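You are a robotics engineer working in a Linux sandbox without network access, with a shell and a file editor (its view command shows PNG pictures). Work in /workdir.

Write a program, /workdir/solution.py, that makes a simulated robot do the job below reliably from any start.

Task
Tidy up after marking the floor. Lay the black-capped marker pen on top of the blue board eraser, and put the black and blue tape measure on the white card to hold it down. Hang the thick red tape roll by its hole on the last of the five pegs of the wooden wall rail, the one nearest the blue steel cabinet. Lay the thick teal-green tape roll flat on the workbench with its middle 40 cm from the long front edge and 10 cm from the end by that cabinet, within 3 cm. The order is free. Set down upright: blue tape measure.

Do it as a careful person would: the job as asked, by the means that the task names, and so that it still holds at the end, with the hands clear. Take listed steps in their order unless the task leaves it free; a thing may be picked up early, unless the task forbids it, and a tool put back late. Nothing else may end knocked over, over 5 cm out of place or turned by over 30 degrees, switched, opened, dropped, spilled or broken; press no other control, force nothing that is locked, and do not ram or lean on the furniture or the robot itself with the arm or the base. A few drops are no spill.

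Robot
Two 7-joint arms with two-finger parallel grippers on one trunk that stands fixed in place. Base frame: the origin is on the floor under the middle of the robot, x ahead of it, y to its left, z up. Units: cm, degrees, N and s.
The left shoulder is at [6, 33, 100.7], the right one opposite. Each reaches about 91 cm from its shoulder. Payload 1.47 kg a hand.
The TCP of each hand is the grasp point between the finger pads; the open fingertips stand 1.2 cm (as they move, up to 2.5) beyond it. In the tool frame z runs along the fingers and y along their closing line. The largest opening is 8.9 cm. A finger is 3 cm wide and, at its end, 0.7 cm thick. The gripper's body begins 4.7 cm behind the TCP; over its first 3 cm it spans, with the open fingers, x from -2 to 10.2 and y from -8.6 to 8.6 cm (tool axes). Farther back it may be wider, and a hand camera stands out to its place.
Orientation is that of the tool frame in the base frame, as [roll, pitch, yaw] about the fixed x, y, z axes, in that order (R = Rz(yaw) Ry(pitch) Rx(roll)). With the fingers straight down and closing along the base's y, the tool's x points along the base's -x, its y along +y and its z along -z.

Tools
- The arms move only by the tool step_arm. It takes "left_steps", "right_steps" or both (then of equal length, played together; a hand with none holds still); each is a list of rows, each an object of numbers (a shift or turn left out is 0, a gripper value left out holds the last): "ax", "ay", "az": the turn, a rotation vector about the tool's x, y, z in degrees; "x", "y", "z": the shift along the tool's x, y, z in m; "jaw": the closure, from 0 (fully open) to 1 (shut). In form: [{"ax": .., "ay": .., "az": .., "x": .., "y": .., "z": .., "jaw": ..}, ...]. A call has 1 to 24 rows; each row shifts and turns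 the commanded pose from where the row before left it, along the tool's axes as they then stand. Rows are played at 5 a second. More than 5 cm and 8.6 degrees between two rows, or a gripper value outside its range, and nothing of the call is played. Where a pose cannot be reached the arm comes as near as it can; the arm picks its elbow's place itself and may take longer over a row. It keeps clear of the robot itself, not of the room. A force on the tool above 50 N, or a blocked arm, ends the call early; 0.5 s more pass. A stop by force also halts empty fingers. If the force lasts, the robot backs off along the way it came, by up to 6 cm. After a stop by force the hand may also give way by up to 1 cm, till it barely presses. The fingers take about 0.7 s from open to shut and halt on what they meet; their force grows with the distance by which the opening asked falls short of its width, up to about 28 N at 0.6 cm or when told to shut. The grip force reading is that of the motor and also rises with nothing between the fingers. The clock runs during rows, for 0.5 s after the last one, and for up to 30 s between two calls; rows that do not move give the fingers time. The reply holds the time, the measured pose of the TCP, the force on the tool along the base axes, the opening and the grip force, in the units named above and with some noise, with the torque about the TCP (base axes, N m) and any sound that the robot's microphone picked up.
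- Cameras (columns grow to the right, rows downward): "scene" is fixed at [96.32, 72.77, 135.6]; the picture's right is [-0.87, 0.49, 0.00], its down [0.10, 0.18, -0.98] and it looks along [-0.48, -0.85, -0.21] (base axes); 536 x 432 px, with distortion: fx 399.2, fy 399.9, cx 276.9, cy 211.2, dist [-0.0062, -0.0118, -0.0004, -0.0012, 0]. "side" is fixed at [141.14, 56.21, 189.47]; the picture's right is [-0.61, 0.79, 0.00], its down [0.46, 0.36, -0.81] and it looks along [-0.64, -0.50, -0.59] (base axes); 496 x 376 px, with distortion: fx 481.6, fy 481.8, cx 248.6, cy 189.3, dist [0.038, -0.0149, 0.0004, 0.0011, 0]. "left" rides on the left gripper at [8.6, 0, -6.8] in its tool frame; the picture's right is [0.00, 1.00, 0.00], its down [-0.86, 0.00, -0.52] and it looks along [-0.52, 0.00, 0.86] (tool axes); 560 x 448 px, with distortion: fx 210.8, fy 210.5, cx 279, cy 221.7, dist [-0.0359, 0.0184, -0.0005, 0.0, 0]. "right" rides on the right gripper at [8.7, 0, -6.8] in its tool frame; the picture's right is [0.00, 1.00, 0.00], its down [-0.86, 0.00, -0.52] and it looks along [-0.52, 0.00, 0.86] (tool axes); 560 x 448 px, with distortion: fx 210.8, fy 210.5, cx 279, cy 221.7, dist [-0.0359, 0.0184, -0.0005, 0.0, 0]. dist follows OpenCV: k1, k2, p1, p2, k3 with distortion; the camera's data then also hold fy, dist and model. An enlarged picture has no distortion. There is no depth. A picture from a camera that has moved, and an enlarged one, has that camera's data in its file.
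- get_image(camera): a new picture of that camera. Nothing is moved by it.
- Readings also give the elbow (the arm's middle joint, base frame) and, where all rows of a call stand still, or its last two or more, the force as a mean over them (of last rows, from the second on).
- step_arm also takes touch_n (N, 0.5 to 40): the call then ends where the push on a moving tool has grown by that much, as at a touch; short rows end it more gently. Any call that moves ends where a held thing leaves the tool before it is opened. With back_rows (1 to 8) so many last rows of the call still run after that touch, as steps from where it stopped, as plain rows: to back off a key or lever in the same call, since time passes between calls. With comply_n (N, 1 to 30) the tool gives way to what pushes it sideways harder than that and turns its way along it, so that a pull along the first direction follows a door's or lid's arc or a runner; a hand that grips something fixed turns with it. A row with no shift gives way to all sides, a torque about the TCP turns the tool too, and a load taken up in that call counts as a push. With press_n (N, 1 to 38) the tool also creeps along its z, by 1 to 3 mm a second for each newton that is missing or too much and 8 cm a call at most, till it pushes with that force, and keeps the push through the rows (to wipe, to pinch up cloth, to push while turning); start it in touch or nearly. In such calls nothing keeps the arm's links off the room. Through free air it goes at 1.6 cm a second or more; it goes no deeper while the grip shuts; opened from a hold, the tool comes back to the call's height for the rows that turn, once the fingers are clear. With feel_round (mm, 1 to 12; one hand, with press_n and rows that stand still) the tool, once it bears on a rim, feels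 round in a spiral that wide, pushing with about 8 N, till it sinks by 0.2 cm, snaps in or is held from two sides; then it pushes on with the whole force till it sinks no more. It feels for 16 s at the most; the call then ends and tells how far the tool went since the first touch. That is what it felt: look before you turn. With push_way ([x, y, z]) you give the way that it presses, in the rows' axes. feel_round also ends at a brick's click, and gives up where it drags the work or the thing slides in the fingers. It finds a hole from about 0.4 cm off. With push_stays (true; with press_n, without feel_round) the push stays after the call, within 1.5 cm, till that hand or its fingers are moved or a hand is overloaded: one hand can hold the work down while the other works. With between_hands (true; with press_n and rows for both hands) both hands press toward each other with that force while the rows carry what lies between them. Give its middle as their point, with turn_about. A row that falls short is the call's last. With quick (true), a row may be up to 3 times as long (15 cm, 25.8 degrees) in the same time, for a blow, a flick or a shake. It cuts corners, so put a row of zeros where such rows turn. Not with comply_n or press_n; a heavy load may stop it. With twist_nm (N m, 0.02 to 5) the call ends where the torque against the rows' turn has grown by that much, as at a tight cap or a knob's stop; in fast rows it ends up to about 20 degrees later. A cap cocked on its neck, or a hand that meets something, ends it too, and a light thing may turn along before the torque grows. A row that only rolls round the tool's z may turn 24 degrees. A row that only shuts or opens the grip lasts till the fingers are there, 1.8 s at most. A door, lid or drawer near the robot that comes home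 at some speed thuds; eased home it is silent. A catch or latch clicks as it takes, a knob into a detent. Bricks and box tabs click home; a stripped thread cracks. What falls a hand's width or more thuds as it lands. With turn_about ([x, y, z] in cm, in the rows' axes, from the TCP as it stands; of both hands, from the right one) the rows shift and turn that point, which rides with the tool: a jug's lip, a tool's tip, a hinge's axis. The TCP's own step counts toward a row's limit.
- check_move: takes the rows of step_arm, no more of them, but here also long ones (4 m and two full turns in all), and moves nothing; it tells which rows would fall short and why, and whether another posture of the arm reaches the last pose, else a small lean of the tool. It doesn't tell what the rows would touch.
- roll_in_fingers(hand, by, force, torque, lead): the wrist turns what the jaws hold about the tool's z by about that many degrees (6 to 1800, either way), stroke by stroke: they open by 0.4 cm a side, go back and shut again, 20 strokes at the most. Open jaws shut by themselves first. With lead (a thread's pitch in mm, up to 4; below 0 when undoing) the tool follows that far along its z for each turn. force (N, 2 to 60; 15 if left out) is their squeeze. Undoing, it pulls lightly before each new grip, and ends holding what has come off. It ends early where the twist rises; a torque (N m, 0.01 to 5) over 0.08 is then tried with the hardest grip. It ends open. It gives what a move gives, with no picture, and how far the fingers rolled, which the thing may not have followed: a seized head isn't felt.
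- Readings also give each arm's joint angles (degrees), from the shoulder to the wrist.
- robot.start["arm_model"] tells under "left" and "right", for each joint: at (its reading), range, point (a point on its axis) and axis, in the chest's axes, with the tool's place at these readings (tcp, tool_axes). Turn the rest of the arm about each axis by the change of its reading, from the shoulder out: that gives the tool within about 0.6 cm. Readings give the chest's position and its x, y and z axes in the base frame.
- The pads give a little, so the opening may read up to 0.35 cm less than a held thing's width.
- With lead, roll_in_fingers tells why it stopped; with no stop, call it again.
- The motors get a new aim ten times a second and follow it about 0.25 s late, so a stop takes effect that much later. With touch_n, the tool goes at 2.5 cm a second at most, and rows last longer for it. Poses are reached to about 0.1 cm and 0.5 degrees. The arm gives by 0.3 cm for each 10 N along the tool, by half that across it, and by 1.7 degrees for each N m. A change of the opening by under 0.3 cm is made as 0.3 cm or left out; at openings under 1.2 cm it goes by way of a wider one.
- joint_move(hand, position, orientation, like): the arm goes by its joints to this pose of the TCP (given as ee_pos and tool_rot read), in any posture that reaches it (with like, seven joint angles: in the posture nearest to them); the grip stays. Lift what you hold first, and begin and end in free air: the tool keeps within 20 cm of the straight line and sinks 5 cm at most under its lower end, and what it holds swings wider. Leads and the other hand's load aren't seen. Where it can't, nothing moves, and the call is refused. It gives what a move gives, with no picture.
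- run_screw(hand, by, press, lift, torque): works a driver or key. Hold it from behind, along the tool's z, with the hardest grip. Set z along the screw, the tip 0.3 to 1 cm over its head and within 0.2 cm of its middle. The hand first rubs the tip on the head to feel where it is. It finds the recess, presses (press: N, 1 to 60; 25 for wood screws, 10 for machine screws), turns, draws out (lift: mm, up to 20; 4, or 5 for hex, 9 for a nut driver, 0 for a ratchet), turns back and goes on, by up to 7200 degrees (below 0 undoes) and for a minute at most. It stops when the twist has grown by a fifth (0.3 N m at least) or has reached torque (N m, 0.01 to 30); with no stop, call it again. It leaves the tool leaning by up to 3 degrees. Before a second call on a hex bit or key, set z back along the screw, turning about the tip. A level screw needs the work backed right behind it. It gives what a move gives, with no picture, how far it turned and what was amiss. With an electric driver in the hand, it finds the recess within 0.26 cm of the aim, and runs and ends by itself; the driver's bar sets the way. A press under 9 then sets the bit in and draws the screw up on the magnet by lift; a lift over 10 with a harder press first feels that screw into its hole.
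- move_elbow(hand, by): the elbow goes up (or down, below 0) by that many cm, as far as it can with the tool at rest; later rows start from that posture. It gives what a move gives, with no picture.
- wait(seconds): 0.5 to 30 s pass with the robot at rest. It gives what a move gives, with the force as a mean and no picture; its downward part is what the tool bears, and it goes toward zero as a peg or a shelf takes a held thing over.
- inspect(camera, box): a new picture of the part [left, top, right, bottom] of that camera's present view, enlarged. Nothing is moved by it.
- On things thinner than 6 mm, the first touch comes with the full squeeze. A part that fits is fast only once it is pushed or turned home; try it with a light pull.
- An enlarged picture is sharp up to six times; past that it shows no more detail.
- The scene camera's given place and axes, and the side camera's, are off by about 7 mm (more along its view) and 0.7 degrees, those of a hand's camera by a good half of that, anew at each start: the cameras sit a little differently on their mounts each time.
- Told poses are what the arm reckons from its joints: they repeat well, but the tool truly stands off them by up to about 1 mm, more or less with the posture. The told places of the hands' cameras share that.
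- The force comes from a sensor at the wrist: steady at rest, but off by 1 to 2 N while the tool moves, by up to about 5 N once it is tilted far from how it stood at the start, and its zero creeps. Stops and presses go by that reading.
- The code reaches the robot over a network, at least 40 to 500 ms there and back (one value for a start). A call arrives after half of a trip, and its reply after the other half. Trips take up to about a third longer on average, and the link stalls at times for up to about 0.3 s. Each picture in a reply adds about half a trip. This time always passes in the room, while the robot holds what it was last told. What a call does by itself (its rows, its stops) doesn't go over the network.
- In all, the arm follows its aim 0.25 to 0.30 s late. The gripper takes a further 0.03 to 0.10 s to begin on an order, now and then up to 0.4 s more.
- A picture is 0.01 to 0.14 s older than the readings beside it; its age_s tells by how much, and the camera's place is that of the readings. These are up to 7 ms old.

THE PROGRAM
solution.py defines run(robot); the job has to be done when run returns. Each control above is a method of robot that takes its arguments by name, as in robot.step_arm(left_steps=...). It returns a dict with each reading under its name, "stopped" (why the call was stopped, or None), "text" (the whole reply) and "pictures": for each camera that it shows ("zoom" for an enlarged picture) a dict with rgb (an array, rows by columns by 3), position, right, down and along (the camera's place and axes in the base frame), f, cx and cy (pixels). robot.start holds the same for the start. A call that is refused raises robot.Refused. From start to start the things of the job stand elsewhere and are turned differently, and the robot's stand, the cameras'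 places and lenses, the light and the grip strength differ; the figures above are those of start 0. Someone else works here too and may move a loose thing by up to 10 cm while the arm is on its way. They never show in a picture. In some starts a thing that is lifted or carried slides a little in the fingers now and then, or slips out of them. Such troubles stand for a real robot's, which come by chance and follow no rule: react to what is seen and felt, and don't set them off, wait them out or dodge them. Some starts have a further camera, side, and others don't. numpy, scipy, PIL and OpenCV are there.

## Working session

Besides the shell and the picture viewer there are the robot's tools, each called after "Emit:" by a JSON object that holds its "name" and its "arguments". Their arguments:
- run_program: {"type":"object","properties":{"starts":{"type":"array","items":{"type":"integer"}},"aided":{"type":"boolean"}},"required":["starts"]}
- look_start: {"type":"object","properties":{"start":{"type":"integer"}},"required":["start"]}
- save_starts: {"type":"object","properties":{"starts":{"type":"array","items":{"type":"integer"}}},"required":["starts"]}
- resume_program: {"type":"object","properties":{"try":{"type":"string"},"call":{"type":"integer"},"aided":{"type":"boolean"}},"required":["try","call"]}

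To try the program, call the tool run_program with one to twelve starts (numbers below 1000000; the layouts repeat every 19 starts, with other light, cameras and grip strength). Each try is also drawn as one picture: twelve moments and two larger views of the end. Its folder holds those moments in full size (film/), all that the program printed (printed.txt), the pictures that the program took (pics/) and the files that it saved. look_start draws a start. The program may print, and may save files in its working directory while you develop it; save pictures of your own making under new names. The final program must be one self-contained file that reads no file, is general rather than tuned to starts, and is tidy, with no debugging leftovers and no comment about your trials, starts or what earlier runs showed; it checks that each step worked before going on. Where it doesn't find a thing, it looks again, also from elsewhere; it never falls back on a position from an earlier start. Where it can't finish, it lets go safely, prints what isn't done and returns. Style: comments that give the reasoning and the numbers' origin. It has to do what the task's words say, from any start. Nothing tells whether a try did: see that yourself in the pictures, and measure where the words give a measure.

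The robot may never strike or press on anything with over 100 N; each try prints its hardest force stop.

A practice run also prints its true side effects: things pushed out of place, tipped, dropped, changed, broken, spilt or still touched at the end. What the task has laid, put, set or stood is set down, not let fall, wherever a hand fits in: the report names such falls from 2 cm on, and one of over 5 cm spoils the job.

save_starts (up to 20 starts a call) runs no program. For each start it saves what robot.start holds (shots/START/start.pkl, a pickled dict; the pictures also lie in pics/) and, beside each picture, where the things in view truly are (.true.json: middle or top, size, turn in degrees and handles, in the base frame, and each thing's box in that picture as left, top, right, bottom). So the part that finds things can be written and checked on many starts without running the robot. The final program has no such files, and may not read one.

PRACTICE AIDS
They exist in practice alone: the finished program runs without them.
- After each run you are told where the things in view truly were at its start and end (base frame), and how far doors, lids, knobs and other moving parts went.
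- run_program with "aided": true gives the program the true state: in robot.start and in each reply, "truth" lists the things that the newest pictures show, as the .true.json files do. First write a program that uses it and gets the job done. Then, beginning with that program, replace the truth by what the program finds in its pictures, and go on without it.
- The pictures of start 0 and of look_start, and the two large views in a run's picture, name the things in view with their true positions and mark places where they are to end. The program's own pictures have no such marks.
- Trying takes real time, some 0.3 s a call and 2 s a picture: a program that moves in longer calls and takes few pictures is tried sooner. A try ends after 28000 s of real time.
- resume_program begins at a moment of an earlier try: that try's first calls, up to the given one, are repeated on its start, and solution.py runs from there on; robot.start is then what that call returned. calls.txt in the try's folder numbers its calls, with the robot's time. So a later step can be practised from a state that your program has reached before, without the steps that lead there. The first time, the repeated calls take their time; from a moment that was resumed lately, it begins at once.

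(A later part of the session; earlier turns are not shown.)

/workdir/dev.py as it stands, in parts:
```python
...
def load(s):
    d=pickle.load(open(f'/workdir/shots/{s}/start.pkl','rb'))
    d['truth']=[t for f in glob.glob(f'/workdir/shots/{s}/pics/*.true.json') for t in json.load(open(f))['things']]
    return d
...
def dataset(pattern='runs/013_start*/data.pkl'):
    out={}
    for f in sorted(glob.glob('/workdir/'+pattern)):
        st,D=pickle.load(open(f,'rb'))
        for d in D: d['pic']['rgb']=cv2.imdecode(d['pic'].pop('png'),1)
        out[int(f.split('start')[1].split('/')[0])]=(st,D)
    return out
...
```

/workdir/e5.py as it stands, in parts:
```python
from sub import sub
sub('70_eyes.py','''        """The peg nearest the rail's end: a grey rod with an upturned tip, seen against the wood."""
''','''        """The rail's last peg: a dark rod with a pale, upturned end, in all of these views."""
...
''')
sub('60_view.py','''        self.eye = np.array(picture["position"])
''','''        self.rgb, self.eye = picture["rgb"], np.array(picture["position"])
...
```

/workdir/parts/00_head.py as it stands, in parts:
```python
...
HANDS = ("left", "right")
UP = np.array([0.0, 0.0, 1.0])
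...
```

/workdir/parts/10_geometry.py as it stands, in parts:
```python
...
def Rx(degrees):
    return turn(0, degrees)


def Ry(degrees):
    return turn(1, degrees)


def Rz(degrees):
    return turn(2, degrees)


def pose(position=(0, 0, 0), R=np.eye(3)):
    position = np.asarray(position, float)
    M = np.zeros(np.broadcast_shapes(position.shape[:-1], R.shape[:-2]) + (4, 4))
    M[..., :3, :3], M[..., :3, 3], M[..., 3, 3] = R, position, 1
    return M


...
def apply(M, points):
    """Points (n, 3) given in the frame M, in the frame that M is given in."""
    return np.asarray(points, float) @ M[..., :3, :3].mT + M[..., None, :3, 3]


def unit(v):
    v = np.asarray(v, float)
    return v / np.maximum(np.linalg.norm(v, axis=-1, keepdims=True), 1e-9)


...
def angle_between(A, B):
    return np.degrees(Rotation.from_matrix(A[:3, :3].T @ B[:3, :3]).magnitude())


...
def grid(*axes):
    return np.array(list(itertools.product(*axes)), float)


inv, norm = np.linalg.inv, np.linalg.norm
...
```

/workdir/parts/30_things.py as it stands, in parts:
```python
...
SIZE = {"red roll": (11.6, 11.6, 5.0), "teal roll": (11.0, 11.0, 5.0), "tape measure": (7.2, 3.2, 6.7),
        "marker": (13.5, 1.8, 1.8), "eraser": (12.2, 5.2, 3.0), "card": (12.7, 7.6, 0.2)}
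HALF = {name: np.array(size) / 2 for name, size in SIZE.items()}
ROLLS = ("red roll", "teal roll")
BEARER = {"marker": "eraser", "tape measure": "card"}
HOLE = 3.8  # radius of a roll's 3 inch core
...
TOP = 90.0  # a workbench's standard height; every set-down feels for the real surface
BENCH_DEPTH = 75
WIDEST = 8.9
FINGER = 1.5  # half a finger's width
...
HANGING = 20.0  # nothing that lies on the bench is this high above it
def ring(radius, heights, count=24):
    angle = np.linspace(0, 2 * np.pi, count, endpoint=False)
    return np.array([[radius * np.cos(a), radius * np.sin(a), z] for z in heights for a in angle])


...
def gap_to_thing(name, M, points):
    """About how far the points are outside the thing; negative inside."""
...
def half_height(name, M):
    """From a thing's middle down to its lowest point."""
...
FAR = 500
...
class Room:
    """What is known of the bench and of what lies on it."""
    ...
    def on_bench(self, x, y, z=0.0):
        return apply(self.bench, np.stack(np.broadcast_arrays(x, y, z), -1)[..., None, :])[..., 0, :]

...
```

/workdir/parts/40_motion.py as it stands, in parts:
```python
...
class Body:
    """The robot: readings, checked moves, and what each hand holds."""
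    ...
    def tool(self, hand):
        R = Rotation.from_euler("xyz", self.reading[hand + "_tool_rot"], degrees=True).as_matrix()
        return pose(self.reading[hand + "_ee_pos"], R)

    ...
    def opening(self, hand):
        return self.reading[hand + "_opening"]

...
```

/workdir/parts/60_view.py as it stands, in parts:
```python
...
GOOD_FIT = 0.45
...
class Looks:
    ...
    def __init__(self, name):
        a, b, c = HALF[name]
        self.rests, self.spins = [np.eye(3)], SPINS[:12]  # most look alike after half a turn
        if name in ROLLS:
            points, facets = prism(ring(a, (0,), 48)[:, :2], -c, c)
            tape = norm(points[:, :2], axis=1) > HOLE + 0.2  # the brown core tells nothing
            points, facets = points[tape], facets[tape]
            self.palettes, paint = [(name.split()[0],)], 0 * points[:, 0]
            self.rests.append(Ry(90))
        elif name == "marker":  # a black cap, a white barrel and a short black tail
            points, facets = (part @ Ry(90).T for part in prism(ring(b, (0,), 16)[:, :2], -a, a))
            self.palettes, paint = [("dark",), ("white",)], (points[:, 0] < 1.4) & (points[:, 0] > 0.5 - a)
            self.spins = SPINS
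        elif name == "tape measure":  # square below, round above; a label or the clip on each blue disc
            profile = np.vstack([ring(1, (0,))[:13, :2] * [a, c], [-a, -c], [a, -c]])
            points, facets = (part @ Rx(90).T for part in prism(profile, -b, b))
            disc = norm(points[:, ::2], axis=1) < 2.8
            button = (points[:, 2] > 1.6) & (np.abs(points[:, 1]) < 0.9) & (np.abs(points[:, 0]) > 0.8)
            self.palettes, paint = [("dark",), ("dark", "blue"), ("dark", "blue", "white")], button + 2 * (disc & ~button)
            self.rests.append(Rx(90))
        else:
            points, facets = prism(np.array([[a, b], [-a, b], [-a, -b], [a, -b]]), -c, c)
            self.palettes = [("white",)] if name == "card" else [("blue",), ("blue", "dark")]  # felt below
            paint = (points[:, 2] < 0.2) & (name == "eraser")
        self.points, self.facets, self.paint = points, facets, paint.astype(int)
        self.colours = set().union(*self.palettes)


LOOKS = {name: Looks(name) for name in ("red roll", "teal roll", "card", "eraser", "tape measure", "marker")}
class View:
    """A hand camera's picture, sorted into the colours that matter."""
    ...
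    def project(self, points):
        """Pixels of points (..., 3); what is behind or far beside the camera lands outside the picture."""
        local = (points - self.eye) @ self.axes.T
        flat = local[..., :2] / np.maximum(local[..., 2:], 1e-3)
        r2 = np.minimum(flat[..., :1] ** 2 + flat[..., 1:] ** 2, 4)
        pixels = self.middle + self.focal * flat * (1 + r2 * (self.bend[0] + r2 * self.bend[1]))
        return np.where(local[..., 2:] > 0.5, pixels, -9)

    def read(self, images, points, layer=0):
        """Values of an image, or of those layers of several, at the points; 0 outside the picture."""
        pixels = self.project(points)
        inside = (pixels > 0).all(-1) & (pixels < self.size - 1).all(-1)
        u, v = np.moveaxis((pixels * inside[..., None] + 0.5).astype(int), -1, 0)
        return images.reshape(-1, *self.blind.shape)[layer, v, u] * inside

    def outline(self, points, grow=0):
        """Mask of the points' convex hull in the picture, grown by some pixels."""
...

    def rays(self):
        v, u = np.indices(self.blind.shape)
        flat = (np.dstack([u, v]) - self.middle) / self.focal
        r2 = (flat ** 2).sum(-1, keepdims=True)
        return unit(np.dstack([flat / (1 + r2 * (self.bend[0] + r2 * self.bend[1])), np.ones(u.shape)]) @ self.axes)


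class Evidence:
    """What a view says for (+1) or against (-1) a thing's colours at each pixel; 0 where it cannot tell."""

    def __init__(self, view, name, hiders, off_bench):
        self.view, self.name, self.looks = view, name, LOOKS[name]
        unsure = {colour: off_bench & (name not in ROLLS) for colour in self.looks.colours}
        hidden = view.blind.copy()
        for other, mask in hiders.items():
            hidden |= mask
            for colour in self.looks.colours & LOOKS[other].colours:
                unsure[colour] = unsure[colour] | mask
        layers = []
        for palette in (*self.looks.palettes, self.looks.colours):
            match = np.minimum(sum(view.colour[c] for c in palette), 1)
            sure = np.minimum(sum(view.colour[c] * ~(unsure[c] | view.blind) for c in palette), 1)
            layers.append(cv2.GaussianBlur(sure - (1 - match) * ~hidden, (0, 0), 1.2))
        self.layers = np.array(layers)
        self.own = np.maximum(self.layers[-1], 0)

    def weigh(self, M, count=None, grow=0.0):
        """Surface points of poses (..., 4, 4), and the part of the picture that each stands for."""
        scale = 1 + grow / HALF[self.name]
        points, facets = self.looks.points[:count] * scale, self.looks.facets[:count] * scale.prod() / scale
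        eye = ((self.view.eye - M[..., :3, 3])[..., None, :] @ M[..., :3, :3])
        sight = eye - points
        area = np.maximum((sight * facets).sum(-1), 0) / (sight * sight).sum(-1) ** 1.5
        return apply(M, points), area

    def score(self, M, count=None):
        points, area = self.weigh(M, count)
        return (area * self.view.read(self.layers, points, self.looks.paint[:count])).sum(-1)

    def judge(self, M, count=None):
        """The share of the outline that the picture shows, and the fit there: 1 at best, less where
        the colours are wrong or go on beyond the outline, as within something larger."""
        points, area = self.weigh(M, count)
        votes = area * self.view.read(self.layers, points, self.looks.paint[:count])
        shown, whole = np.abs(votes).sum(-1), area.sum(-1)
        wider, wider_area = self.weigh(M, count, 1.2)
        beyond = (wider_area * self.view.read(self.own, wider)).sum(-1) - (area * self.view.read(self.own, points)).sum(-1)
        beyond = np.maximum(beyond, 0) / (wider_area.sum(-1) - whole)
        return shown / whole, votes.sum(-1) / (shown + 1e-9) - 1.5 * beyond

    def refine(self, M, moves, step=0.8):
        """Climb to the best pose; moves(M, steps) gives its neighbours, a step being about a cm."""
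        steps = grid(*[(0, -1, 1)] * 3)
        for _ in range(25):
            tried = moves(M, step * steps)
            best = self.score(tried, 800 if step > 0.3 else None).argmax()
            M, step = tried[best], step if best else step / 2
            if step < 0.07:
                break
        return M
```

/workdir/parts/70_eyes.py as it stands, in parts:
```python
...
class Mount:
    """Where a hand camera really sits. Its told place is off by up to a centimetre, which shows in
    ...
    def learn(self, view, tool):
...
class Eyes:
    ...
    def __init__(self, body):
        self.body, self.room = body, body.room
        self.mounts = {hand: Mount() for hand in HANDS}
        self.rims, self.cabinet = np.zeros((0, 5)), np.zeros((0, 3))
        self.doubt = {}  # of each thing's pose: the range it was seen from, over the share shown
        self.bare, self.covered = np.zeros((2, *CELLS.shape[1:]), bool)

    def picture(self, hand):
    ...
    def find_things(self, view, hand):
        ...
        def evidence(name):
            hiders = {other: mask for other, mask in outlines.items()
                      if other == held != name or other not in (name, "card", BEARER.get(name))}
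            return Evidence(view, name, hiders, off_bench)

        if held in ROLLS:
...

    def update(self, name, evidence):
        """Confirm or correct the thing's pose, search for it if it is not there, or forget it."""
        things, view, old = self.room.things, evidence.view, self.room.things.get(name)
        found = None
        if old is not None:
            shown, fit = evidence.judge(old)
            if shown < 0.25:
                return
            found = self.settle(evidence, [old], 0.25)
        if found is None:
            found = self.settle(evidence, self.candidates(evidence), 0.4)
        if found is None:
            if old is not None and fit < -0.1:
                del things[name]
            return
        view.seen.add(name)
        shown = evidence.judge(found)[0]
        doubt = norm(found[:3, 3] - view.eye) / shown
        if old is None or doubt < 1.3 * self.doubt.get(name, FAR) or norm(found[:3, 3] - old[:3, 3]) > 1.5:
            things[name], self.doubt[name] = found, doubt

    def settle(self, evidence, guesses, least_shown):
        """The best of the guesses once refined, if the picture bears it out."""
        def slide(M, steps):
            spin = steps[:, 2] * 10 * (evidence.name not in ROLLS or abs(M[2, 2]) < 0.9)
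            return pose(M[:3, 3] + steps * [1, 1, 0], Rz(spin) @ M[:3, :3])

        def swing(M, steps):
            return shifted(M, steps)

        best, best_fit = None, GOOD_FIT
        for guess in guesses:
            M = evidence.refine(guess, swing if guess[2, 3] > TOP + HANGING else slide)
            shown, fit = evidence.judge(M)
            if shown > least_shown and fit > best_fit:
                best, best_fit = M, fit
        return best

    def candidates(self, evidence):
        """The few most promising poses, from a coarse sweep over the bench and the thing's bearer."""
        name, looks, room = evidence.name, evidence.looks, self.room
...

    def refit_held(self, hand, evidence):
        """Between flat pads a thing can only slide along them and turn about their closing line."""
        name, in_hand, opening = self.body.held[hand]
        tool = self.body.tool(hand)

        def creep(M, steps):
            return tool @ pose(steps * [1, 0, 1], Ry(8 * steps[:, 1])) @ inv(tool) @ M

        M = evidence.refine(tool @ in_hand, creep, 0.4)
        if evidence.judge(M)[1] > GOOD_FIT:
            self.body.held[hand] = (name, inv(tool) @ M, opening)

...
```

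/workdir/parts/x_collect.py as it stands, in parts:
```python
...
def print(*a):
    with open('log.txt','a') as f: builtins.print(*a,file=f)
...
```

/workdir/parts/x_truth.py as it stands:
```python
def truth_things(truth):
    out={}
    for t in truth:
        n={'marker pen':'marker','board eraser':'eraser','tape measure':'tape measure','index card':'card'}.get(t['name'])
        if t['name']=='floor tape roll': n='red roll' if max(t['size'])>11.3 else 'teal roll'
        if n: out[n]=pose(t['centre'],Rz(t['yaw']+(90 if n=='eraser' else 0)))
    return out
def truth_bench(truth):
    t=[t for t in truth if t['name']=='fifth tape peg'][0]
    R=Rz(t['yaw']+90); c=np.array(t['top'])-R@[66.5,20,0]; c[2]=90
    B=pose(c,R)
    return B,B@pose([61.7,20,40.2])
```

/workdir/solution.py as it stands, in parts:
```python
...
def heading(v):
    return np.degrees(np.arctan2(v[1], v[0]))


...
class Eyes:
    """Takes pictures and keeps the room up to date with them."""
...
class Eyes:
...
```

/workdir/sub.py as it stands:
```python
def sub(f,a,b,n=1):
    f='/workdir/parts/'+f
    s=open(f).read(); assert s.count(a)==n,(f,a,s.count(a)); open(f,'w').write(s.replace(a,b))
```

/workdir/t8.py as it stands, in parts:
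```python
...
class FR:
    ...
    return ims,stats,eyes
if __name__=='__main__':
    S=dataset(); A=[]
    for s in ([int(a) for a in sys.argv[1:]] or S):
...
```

View /workdir/v/a.png

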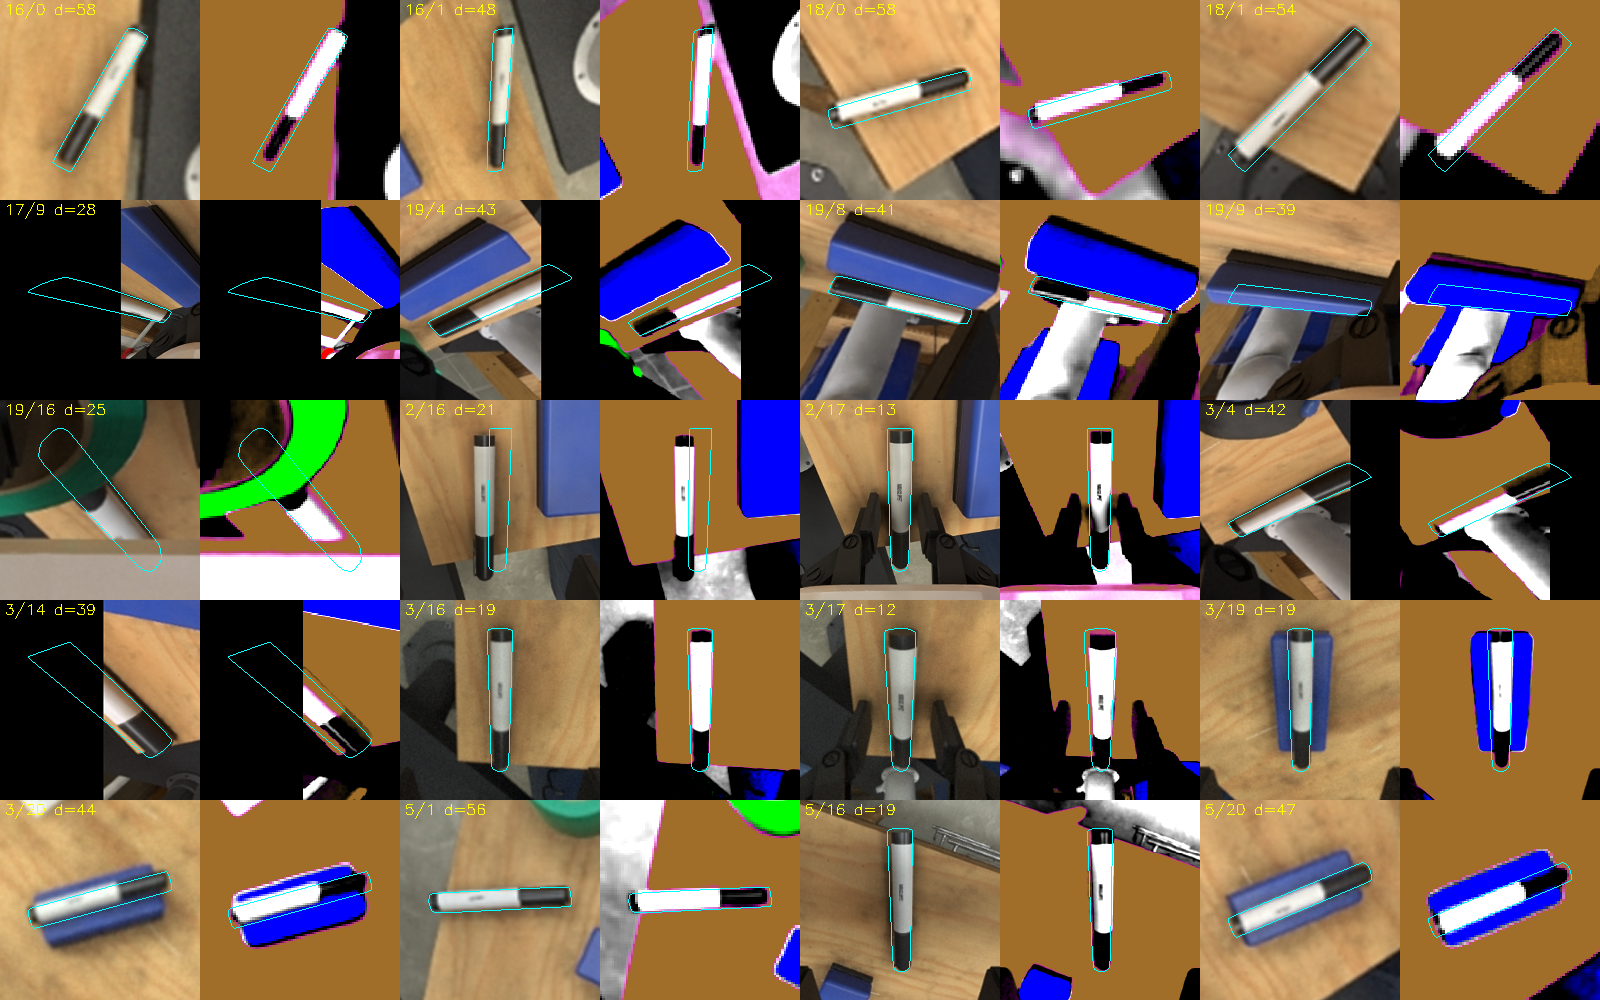

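```bash
cd /workdir && python v2.py "tape measure" 15/0 15/1 15/4 15/8 15/9 15/11 16/25 17/24 18/11 19/5 19/8 19/9 19/18 2/8 2/9 2/11 27/8 27/12 5/4 5/8 9/8 9/11 3/8 3/11
```

```text
(no output)
```

View /workdir/v/a.png

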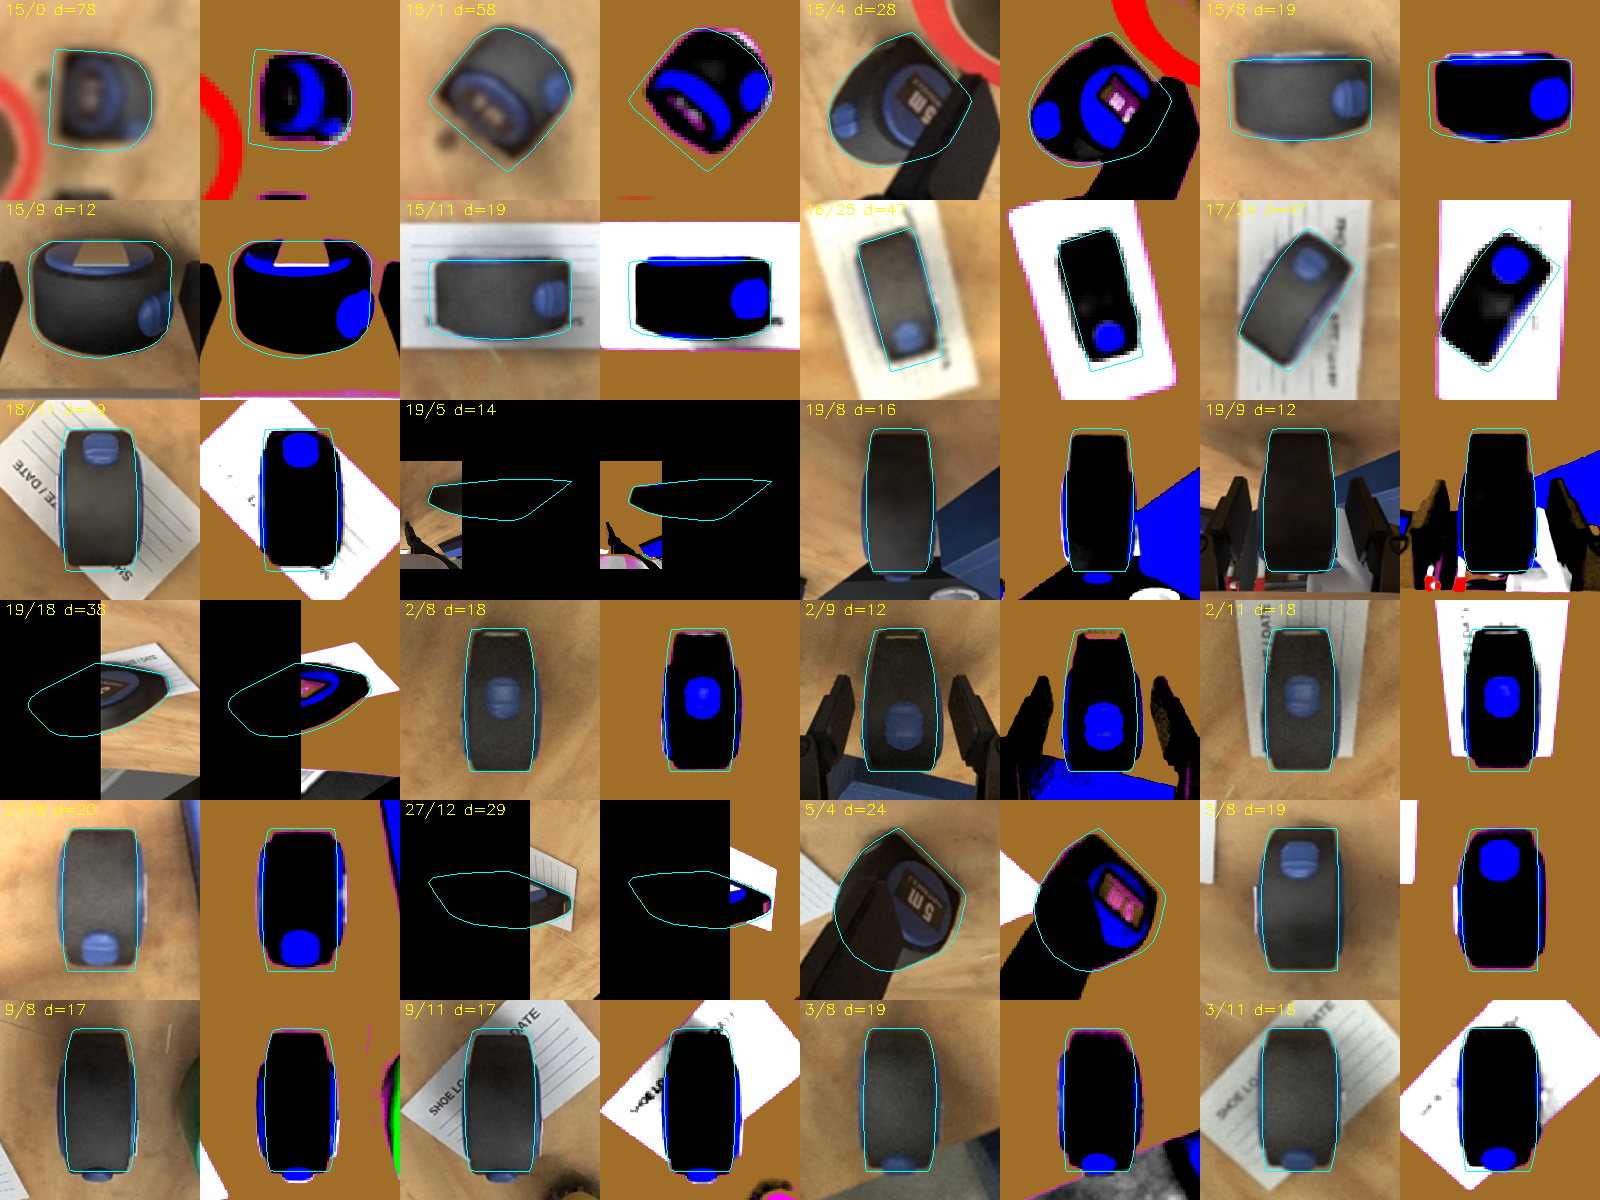

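```bash
cd /workdir && cat > t15.py <<'E'
exec(open('t8.py').read().split("if __name__")[0])
S={**{100+k:v for k,v in dataset('runs/010_start*/data.pkl').items()},**dataset()}
inner, tip = WIDEST / 2, 1.1
corners = np.array([[FINGER, inner + 0.95, tip - 3.2], [FINGER, inner + 0.75, tip], [FINGER, inner, tip],[-FINGER, inner, tip], [-FINGER, inner, tip - 3.2]])
points = np.concatenate([np.linspace(a, b, 10)[1:-1] for a, b in itertools.pairwise(corners)])
along = np.repeat(np.diff(corners, axis=0), 8, axis=0)
def fit(view,tool,B,f,prior):
    def contrast(shifts, side):
        here, on = (view.project(apply(tool, p * [1, side, 1] - shifts[:, None])) for p in (points, points + along / 50))
        out = 1.5 * unit(on - here)[..., ::-1] * [-side, side]
        o, i = (ndimage.map_coordinates(B, (here + step).T[::-1], order=1) for step in (out, -out))
        return f(o,i).mean(0)
    shift=np.zeros(3)
    for step in (0.2, 0.04):
        shifts = shift + step * grid(*[range(-7, 8)] * 3)
        c=contrast(shifts, 1) + contrast(shifts, -1)-prior*(shifts**2).sum(1); shift = shifts[c.argmax()]
    return shift,c.max()
V={'plain':(lambda o,i:(o-i)/100,0),'log':(lambda o,i:np.log(o/i),0),'clip':(lambda o,i:np.tanh(np.log(o/i)/0.5),0),'clip+p':(lambda o,i:np.tanh(np.log(o/i)/0.5),0.08),'tight+p':(lambda o,i:np.tanh(np.log(o/i)/0.25),0.08)}
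E={k:[] for k in V}; R=[]; Q=[]
for s,(st,D) in S.items():
    body=Body(FR(st),Room())
    for h in HANDS:
        vs=[]
        for d in D:
            body.reading=d['reading']
            if d['hand']==h and body.opening(h)>WIDEST-.15: vs.append((View(d['pic']),body.tool(h)))
        if len(vs)<4: continue
        ref=fit(*vs[0],sum(v.brightness for v,_ in vs),*V['plain'])[0]; R.append(ref)
        for v,t in vs[:4]:
            for k in V:
                x,c=fit(v,t,v.brightness,*V[k]); E[k].append(norm(x-ref))
                if k=='clip+p': Q.append((round(c,2),round(norm(x-ref),2)))
np.set_printoptions(precision=2)
print(np.std(R,0),np.abs(R).max(0))
for k in V: print(k,len(E[k]),np.percentile(E[k],(50,90,97,100)))
print(np.array(sorted(Q)[:12]).tolist(),np.array(sorted(Q,key=lambda q:-q[1])[:6]).tolist())
E
timeout 570 python t15.py
```

```text
[0.24 0.21 0.37] [0.68 0.4  0.92]
plain 124 [0.07 0.15 0.55 0.94]
log 124 [0.09 0.45 0.67 1.06]
clip 124 [0.08 0.16 0.71 1.08]
clip+p 124 [0.08 0.16 0.55 1.03]
tight+p 124 [0.09 0.18 0.58 1.  ]
[[0.74, 0.94], [0.91, 0.04], [1.05, 0.13], [1.14, 0.11], [1.15, 0.06], [1.16, 0.08], [1.17, 0.04], [1.17, 0.06], [1.17, 0.52], [1.18, 0.09], [1.2, 1.03], [1.22, 0.63]] [[1.2, 1.03], [0.74, 0.94], [1.22, 0.63], [1.25, 0.61], [1.17, 0.52], [1.82, 0.2]]
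```

```bash
cd /workdir && python - <<'E'
s=open('t15.py').read()
i=s.index("E={k:[]")
s=s[:i]+'''
E={}; ims=[]
for s,(st,D) in S.items():
    body=Body(FR(st),Room()); s0=load(s%100)
    for h in HANDS:
        vs=[]
        for d in D:
            body.reading=d['reading']
            if d['hand']==h and body.opening(h)>WIDEST-.15: vs.append((View(d['pic']),body.tool(h)))
        if len(vs)<4: continue
        b0=View(s0['pictures'][h]).brightness
        ref=fit(*vs[0],sum(v.brightness for v,_ in vs),*V['plain'])[0]
        E.setdefault('start only',[]).append(norm(fit(*vs[0],b0,*V['clip+p'])[0]-ref))
        for v,t in vs[:4]:
            for k in ('plain','clip+p'):
                for nm,B in (('sum',b0+v.brightness),('max',np.maximum(b0,v.brightness))):
                    x,c=fit(v,t,B,*V[k]); E.setdefault(k+nm,[]).append(norm(x-ref))
np.set_printoptions(precision=2)
for k in E: print(k,len(E[k]),np.percentile(E[k],(50,90,97,100)))
'''
open('t15.py','w').write(s)
E
timeout 570 python t15.py
```

```text
start only 31 [0.08 0.09 0.09 0.09]
plainsum 124 [0.06 0.12 0.14 0.23]
plainmax 124 [0.06 0.12 0.15 0.23]
clip+psum 124 [0.09 0.13 0.17 0.21]
clip+pmax 124 [0.08 0.13 0.18 0.2 ]
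```

```bash
cd /workdir && cat > e10.py <<'E'
from sub import sub
sub('60_view.py','''            self.palettes, paint = [("dark",), ("white",)], (points[:, 0] < 1.4) & (points[:, 0] > 0.5 - a)
''','''            self.palettes, paint = [("dark",), ("white",)], (points[:, 0] < 1.8) & (points[:, 0] > 0.7 - a)
''')
sub('60_view.py','''        elif name == "tape measure":  # square below, round above; a label or the clip on each blue disc
''','''        elif name == "tape measure":  # square below and round above, with a blue button and a blue disc each side
''')
sub('60_view.py','''            disc = norm(points[:, ::2], axis=1) < 2.8
            button = (points[:, 2] > 1.6) & (np.abs(points[:, 1]) < 0.9) & (np.abs(points[:, 0]) > 0.8)
            self.palettes, paint = [("dark",), ("dark", "blue"), ("dark", "blue", "white")], button + 2 * (disc & ~button)
            self.rests.append(Rx(90))
''','''            plain = norm(points[:, ::2], axis=1) > 1.8  # a label or the clip covers the discs' middles
            points, facets = points[plain], facets[plain]
            button = (points[:, 2] > 1.6) & (np.abs(points[:, 1]) < 1.0) & (np.abs(points[:, 0]) > 0.6)
            self.palettes, paint = [("dark",), ("dark", "blue")], button | (norm(points[:, ::2], axis=1) < 2.9)
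            self.rests += [Rx(90), Rx(-90)]
''')
s=open('/workdir/parts/60_view.py').read()
i=s.index('class Evidence:')
s=s[:i]+'''class Evidence:
    """What a view says for (+1) or against (-1) a thing's colours at each pixel; 0 where it cannot tell."""

    def __init__(self, view, name, outlines, off_bench):
        self.view, self.name, self.looks = view, name, LOOKS[name]
        unsure = {colour: view.blind | off_bench & (name not in ROLLS) for colour in self.looks.colours}
        hidden = view.blind.copy()
        for other, mask in outlines.items():
            if other not in ("card", BEARER.get(name)):  # those lie underneath
                hidden |= mask
            for colour in self.looks.colours & LOOKS[other].colours:
                unsure[colour] = unsure[colour] | mask
        votes, telling = [], []
        for palette in (*self.looks.palettes, self.looks.colours):
            sure = np.minimum(sum(view.colour[c] * ~unsure[c] for c in palette), 1)
            against = np.maximum(1 - sum(view.colour[c] for c in palette), 0) * ~hidden
            # The pixel next to an edge is a blur of both sides, and does not count against it.
            votes.append(cv2.GaussianBlur(sure - cv2.erode(against, np.ones((3, 3))), (0, 0), 1.0))
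            telling.append(sure + against)
        self.votes, self.telling, self.own = np.array(votes), np.array(telling), sure

    def weigh(self, M, count=None, grow=0.0):
        """Surface points of poses (..., 4, 4), and the part of the picture that each stands for."""
        scale = 1 + grow / HALF[self.name]
        points, facets = self.looks.points[:count] * scale, self.looks.facets[:count] * scale.prod() / scale
        eye = ((self.view.eye - M[..., :3, 3])[..., None, :] @ M[..., :3, :3])
        sight = eye - points
        area = np.maximum((sight * facets).sum(-1), 0) / (sight * sight).sum(-1) ** 1.5
        return apply(M, points), area

    def score(self, M, count=None):
        """The votes within the outline, as a share of the first pose's outline."""
        points, area = self.weigh(M, count)
        return (area * self.view.read(self.votes, points, self.looks.paint[:count])).sum(-1) / area[0].sum()

    def judge(self, M, count=None):
        """The share of the outline that the picture shows, and the fit there: 1 at best, less where
        the colours are wrong or go on beyond the outline, as within something larger."""
        points, area = self.weigh(M, count)
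        votes, shown = ((area * self.view.read(layers, points, self.looks.paint[:count])).sum(-1)
                        for layers in (self.votes, self.telling))
        wider, wider_area = self.weigh(M, count, 1.2)
        beyond = (wider_area * self.view.read(self.own, wider)).sum(-1) - (area * self.view.read(self.own, points)).sum(-1)
        beyond = np.maximum(beyond, 0) / (wider_area.sum(-1) - area.sum(-1))
        return shown / area.sum(-1), votes / (shown + 1e-9) - 1.5 * beyond

    def refine(self, start, moves, step=0.8):
        """Climb to the best pose; moves(M, steps) gives its neighbours, a step being about a cm.
        A slight pull toward the start holds it there in ways that the picture leaves open."""
        M, steps, gone = start, grid(*[(0, -1, 1)] * 3), np.zeros(3)
        for _ in range(25):
            tried, far = moves(M, step * steps), gone + step * steps
            best = (self.score(tried, 800 if step > 0.3 else None) - 0.008 * norm(far, axis=1)).argmax()
            M, gone, step = tried[best], far[best], step if best else step / 2
            if step < 0.07:
                break
        return M


'''
open('/workdir/parts/60_view.py','w').write(s)

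s=open('/workdir/parts/70_eyes.py').read()
i=s.index('    def update(self'); j=s.index('    def refit_held')
s=s[:i]+'''    def update(self, name, evidence):
        """Confirm or correct the thing's pose, search for it if it is not there, or forget it."""
        things, view, old = self.room.things, evidence.view, self.room.things.get(name)
        found, old_fit = None, -1
        if old is not None:
            shown, old_fit = evidence.judge(old)
            if shown < 0.35 or not view.faces(old[:3, 3]):
                return
            found = self.settle(evidence, [old], 0.35)
            if found is not None and len(evidence.looks.rests) > 1 and self.doubt.get(name, 0) > 40:
                # From afar, lying and standing look much alike.
                found = self.settle(evidence, [found, *self.candidates(evidence, old[:3, 3], 3)], 0.35)
        if found is None:
            found = self.settle(evidence, self.candidates(evidence, view.eye, FAR), 0.5)
        if found is None:
            if old_fit < -0.1:
                things.pop(name, None)
            return
        view.seen.add(name)
        shown, fit = evidence.judge(found)
        doubt = norm(found[:3, 3] - view.eye) / shown
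        if doubt < 1.3 * self.doubt.get(name, FAR) or fit > old_fit + 0.35:
            things[name], self.doubt[name] = found, doubt

    def settle(self, evidence, guesses, least_shown):
        """The best of the guesses once refined, if the picture bears it out."""
        def slide(M, steps):
            spin = steps[:, 2] * 8 * (evidence.name not in ROLLS or abs(M[2, 2]) < 0.9)
            return pose(M[:3, 3] + steps * [1, 1, 0], Rz(spin) @ M[:3, :3])

        best, best_merit = None, 0
        for guess in guesses:
            M = evidence.refine(guess, shifted if guess[2, 3] > TOP + HANGING else slide)
            shown, fit = evidence.judge(M)
            merit = fit + 0.3 * shown + 0.08 * M[2, 2]  # in doubt, it is the usual way up
            if shown > least_shown and fit > GOOD_FIT and merit > best_merit:
                best, best_merit = M, merit
        return best

    def candidates(self, evidence, near, within):
        """The few most promising poses, from a coarse sweep over the bench and the thing's bearer."""
        name, looks, room = evidence.name, evidence.looks, self.room
        spots = room.on_bench(*grid(np.arange(0.5, BENCH_DEPTH - 2, 1.0), np.arange(0.5, 90, 1.0)).T)
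        spots = spots[evidence.view.faces(spots) & (norm((spots - near)[:, :2], axis=1) < within)]
        if name == "marker" and "eraser" in room.things:
            spots[gap_to_thing("eraser", room.things["eraser"], spots + UP) < 0, 2] += SIZE["eraser"][2]
        guesses = []
        for rest in looks.rests:
            flat_roll = name in ROLLS and rest[2, 2] > 0.9
            middles = spots + half_height(name, pose(R=rest)) * UP
            probes = ring(HOLE + 1 if name in ROLLS else 2.4 * (name == "tape measure"), (HALF[name][2] / 2,), 6)
            middles = middles[evidence.view.read(evidence.own, middles[:, None] + probes @ rest.T).max(-1, initial=0) > 0.3]
            guesses.append(pose(middles[:, None], Rz(looks.spins[:1 if flat_roll else None]) @ rest).reshape(-1, 4, 4))
        if name == "red roll" and room.peg is not None:
            guesses.append(room.peg @ pose(grid((3, 5, 7, 9), (0,), (0.4 - HOLE,)), Ry(-90)))
        guesses = np.concatenate(guesses)
        for count, keep in ((60, 1500), (300, 200)):
            if len(guesses):
                shown, fit = np.concatenate([evidence.judge(part, count) for part in np.array_split(guesses, len(guesses) // 3000 + 1)], 1)
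                merit = fit * np.minimum(shown, 0.7)
                guesses = guesses[[i for i in np.argsort(-merit)[:keep] if merit[i] > 0.05]]
        chosen = []
        for M in guesses:
            if len(chosen) < 6 and all(norm(M[:3, 3] - other[:3, 3]) > 2.5 or angle_between(M, other) > 40 for other in chosen):
                chosen.append(M)
        return chosen

'''+s[j:]
open('/workdir/parts/70_eyes.py','w').write(s)
sub('70_eyes.py','''            hiders = {other: mask for other, mask in outlines.items()
                      if other == held != name or other not in (name, "card", BEARER.get(name))}
            return Evidence(view, name, hiders, off_bench)
''','''            return Evidence(view, name, {other: mask for other, mask in outlines.items() if other != name}, off_bench)
''')
sub('70_eyes.py','''        self.mounts = {hand: Mount() for hand in HANDS}
''','''        self.mounts = {hand: Mount() for hand in HANDS}
        for hand in HANDS:
            if hand in body.reading["pictures"] and body.opening(hand) > WIDEST - 0.15:
                self.mounts[hand].learn(View(body.reading["pictures"][hand]), body.tool(hand))
''')
sub('60_view.py','''    def rays(self):''','''    def faces(self, points):
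        """Whether a place is seen well enough to fit a thing there: close by, or not at a grazing angle."""
        sight = self.eye - points
        distance = norm(sight, axis=-1)
        return (distance < 22) | (distance < 85) & ((sight[..., 2] > 0.6 * distance) | (points[..., 2] > TOP + HANGING))

    def rays(self):''')
E
python e10.py; python - <<'E'
s=open('/workdir/dev.py').read()
s=s.replace("""        out[int(f.split('start')[1].split('/')[0])]=(st,D)""","""        n=int(f.split('start')[1].split('/')[0])
        if 'pictures' not in st: st['pictures']={h:p for h,p in load(n)['pictures'].items() if h in HANDS}
        out[n]=(st,D)""")
open('/workdir/dev.py','w').write(s)
E
timeout 570 python t8.py 2>&1 | grep -v -e peg -e clutter | cut -c1-200
```

```text
15 | 0 | look_down | tape measure e=[0.1 0.2 0. ] a=-56 up=1 seen
15 1 bench ([0.19, -0.07], 0.12) found 6 1.0s
16 1 bench ([-0.5, -0.72], 0.1) found 6 1.9s
16 | 22 | move/take | eraser e=[-0.1  0.8  0. ] a=1 up=1 seen
17 1 bench ([-0.14, 0.03], -0.07) found 6 2.1s
18 1 bench ([-0.04, 0.14], -0.28) found 6 1.0s
19 | 0 | look_down | red roll e=[ 0.8 -0.1  0. ] a=0 up=1 seen | card e=[0.8 0.2 0. ] a=0 up=1 seen
19 1 bench ([0.18, 0.24], -0.28) found 6 0.9s
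2 1 bench ([-0.22, -0.17], -0.43) found 6 1.1s
27 1 bench ([-0.43, -0.13], 0.21) found 6 1.1s
3 1 bench ([0.19, -0.1], -0.04) found 6 1.8s
5 1 bench ([-0.17, -0.13], -0.33) found 6 0.9s
9 1 bench ([0.25, -0.28], 0.03) found 6 1.2s
red roll 57 [[0.25, 0.52, 0.83], [0.0, 0.0, 0.0]]
teal roll 69 [[0.11, 0.5, 0.63], [0.0, 0.0, 0.0]]
card 68 [[0.2, 0.46, 0.83], [0.4, 0.6, 2.2]]
eraser 89 [[0.25, 0.41, 0.82], [0.4, 1.6, 2.8]]
tape measure 78 [[0.23, 0.55, 0.72], [1.7, 4.16, 55.6]]
marker 72 [[0.17, 0.39, 0.48], [0.4, 1.4, 3.0]]
```

```bash
cd /workdir && sed -i "s/S=dataset(); A=\[\]/import os; S=dataset(os.environ.get('DS','runs\/013_start*\/data.pkl')); A=[]/" t8.py && DS='runs/010_start*/data.pkl' timeout 570 python t8.py 11 14 26 27 3 34 37 2>&1 | grep -v -e peg -e clutter | cut -c1-170
cat > parts/x_log.py <<'E'
import builtins,pickle
def print(*a):
    with open('log.txt','a') as f: builtins.print(*a,file=f)
DATA=[]; TRUE={}
look0,peg0,run0=Eyes.look,Eyes.find_peg,run
class Spy:
    def __init__(s,robot): s.robot=robot; s.start=robot.start; s.Refused=robot.Refused
    def __getattr__(s,n): return getattr(s.robot,n)
    def get_image(s,camera):
        s.last=s.robot.get_image(camera=camera); return s.last
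    def step_arm(s,**k):
        r=s.robot.step_arm(**k)
        if r['stopped'] and 'touch' not in r['stopped']: print('   stopped:',r['stopped'])
        return r
def look(s,hand):
    import inspect as I
    held,things=dict(s.body.held),dict(s.room.things); v=look0(s,hand); r=s.body.robot.last
    p=dict(r['pictures'][hand]); p['png']=cv2.imencode('.png',p.pop('rgb'))[1]
    rd={k:x for k,x in s.body.reading.items() if k not in('pictures','truth','arm_model')}
    tag='/'.join([f.function for f in I.stack()[1:6] if f.function not in ('look','look_from_here')][:2][::-1])
    DATA.append(dict(pic=p,hand=hand,reading=rd,held=held,truth=r.get('truth',[]),tag=tag,things=things,after=dict(s.room.things),seen=set(v.seen),bench=s.room.bench,peg=s.room.peg))
    o=[]; now=truth_things(r.get('truth',[])); TRUE.update(now)
    for n in LOOKS:
        if n in s.room.things:
            M=s.room.things[n]
            if n in things and norm(M[:3,3]-things[n][:3,3])>1.5 or n not in things and len(DATA)>2: o.append(f'{n} now at {M[:3,3]} up {M[2,2]:.0f}')
            if n in now and n in v.seen:
                e=M[:3,3]-now[n][:3,3]; a=0 if n in ROLLS else (heading(M[:3,0])-heading(now[n][:3,0])+90)%180-90
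                if norm(e)>0.9 or abs(a)>8: o.append(f'{n} ERR {e} {a:.0f}')
        elif n in things or len(DATA)==2: o.append(n+' LOST')
    print(f"{len(DATA)-1} {rd['time_s']:.0f}s",tag,hand,s.body.tool(hand)[:3,3],*['\n   ! '+x for x in o])
    return v
Eyes.look=look
def run(robot):
    np.set_printoptions(precision=1,suppress=True,linewidth=170)
    try: run0(Spy(robot))
    finally:
        st=dict(robot.start); st['pictures']={h:p for h,p in st['pictures'].items() if h in HANDS}
        pickle.dump((st,DATA),open('data.pkl','wb'))
E
cat > mk.sh <<'E'
cd /workdir
if [ "$1" = final ]; then cat parts/[0-9]*.py > solution.py; else cat parts/[0-9]*.py parts/x_truth.py parts/x_log.py > solution.py; fi
python -c "import ast;ast.parse(open('solution.py').read())"
E
cat > lg.sh <<'E'
for d in /workdir/runs/$1_*; do echo "== ${d##*/}: $(grep -c '^[0-9]* [0-9]*s ' $d/log.txt) looks"; grep -v '^[0-9]* [0-9]*s ' $d/log.txt; done
E
sh mk.sh
```

```text
11 1 bench ([0.03, -0.23], -0.36) found 5 1.0s
11 | 1 | down/look | marker MISSING
11 | 6 | move/take | marker e=[ 22.7 -14.7   0. ] a=-24 up=1 seen
11 | 9 | move/take | marker MISSING
14 | 0 | down/look | tape measure e=[ 0.3 -0.6  0. ] a=15 up=1 seen
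14 1 bench ([-0.13, -0.42], -0.1) found 6 1.1s
14 | 12 | move/put | tape measure e=[-0.1 -0.2  0.9] a=-4 up=1 seen
26 1 bench ([0.27, -0.25], 0.08) found 6 0.7s
26 | 12 | move/put | tape measure e=[-0.2 -0.8 -0.1] a=-8 up=1 seen
27 | 0 | down/look | tape measure e=[-0.  -0.5  0. ] a=-20 up=1 seen
27 1 bench ([-0.1, 0.21], -0.15) found 6 1.0s
3 1 bench ([0.45, -0.07], -0.05) found 6 0.5s
34 1 bench ([-0.5, -0.18], 0.09) found 4 1.3s
34 | 1 | down/look | tape measure MISSING | marker MISSING
37 1 bench ([-0.18, -0.33], 0.21) found 6 1.3s
red roll 38 [[0.2, 0.55, 0.78], [0.0, 0.0, 0.0]]
teal roll 36 [[0.11, 0.28, 0.59], [0.0, 0.0, 0.0]]
card 45 [[0.28, 0.46, 0.77], [0.4, 1.0, 1.4]]
eraser 45 [[0.26, 0.42, 0.56], [0.4, 1.8, 3.4]]
tape measure 42 [[0.19, 0.71, 0.94], [2.1, 6.5, 20.4]]
marker 33 [[0.18, 0.43, 27.03], [0.6, 2.08, 23.8]]
```

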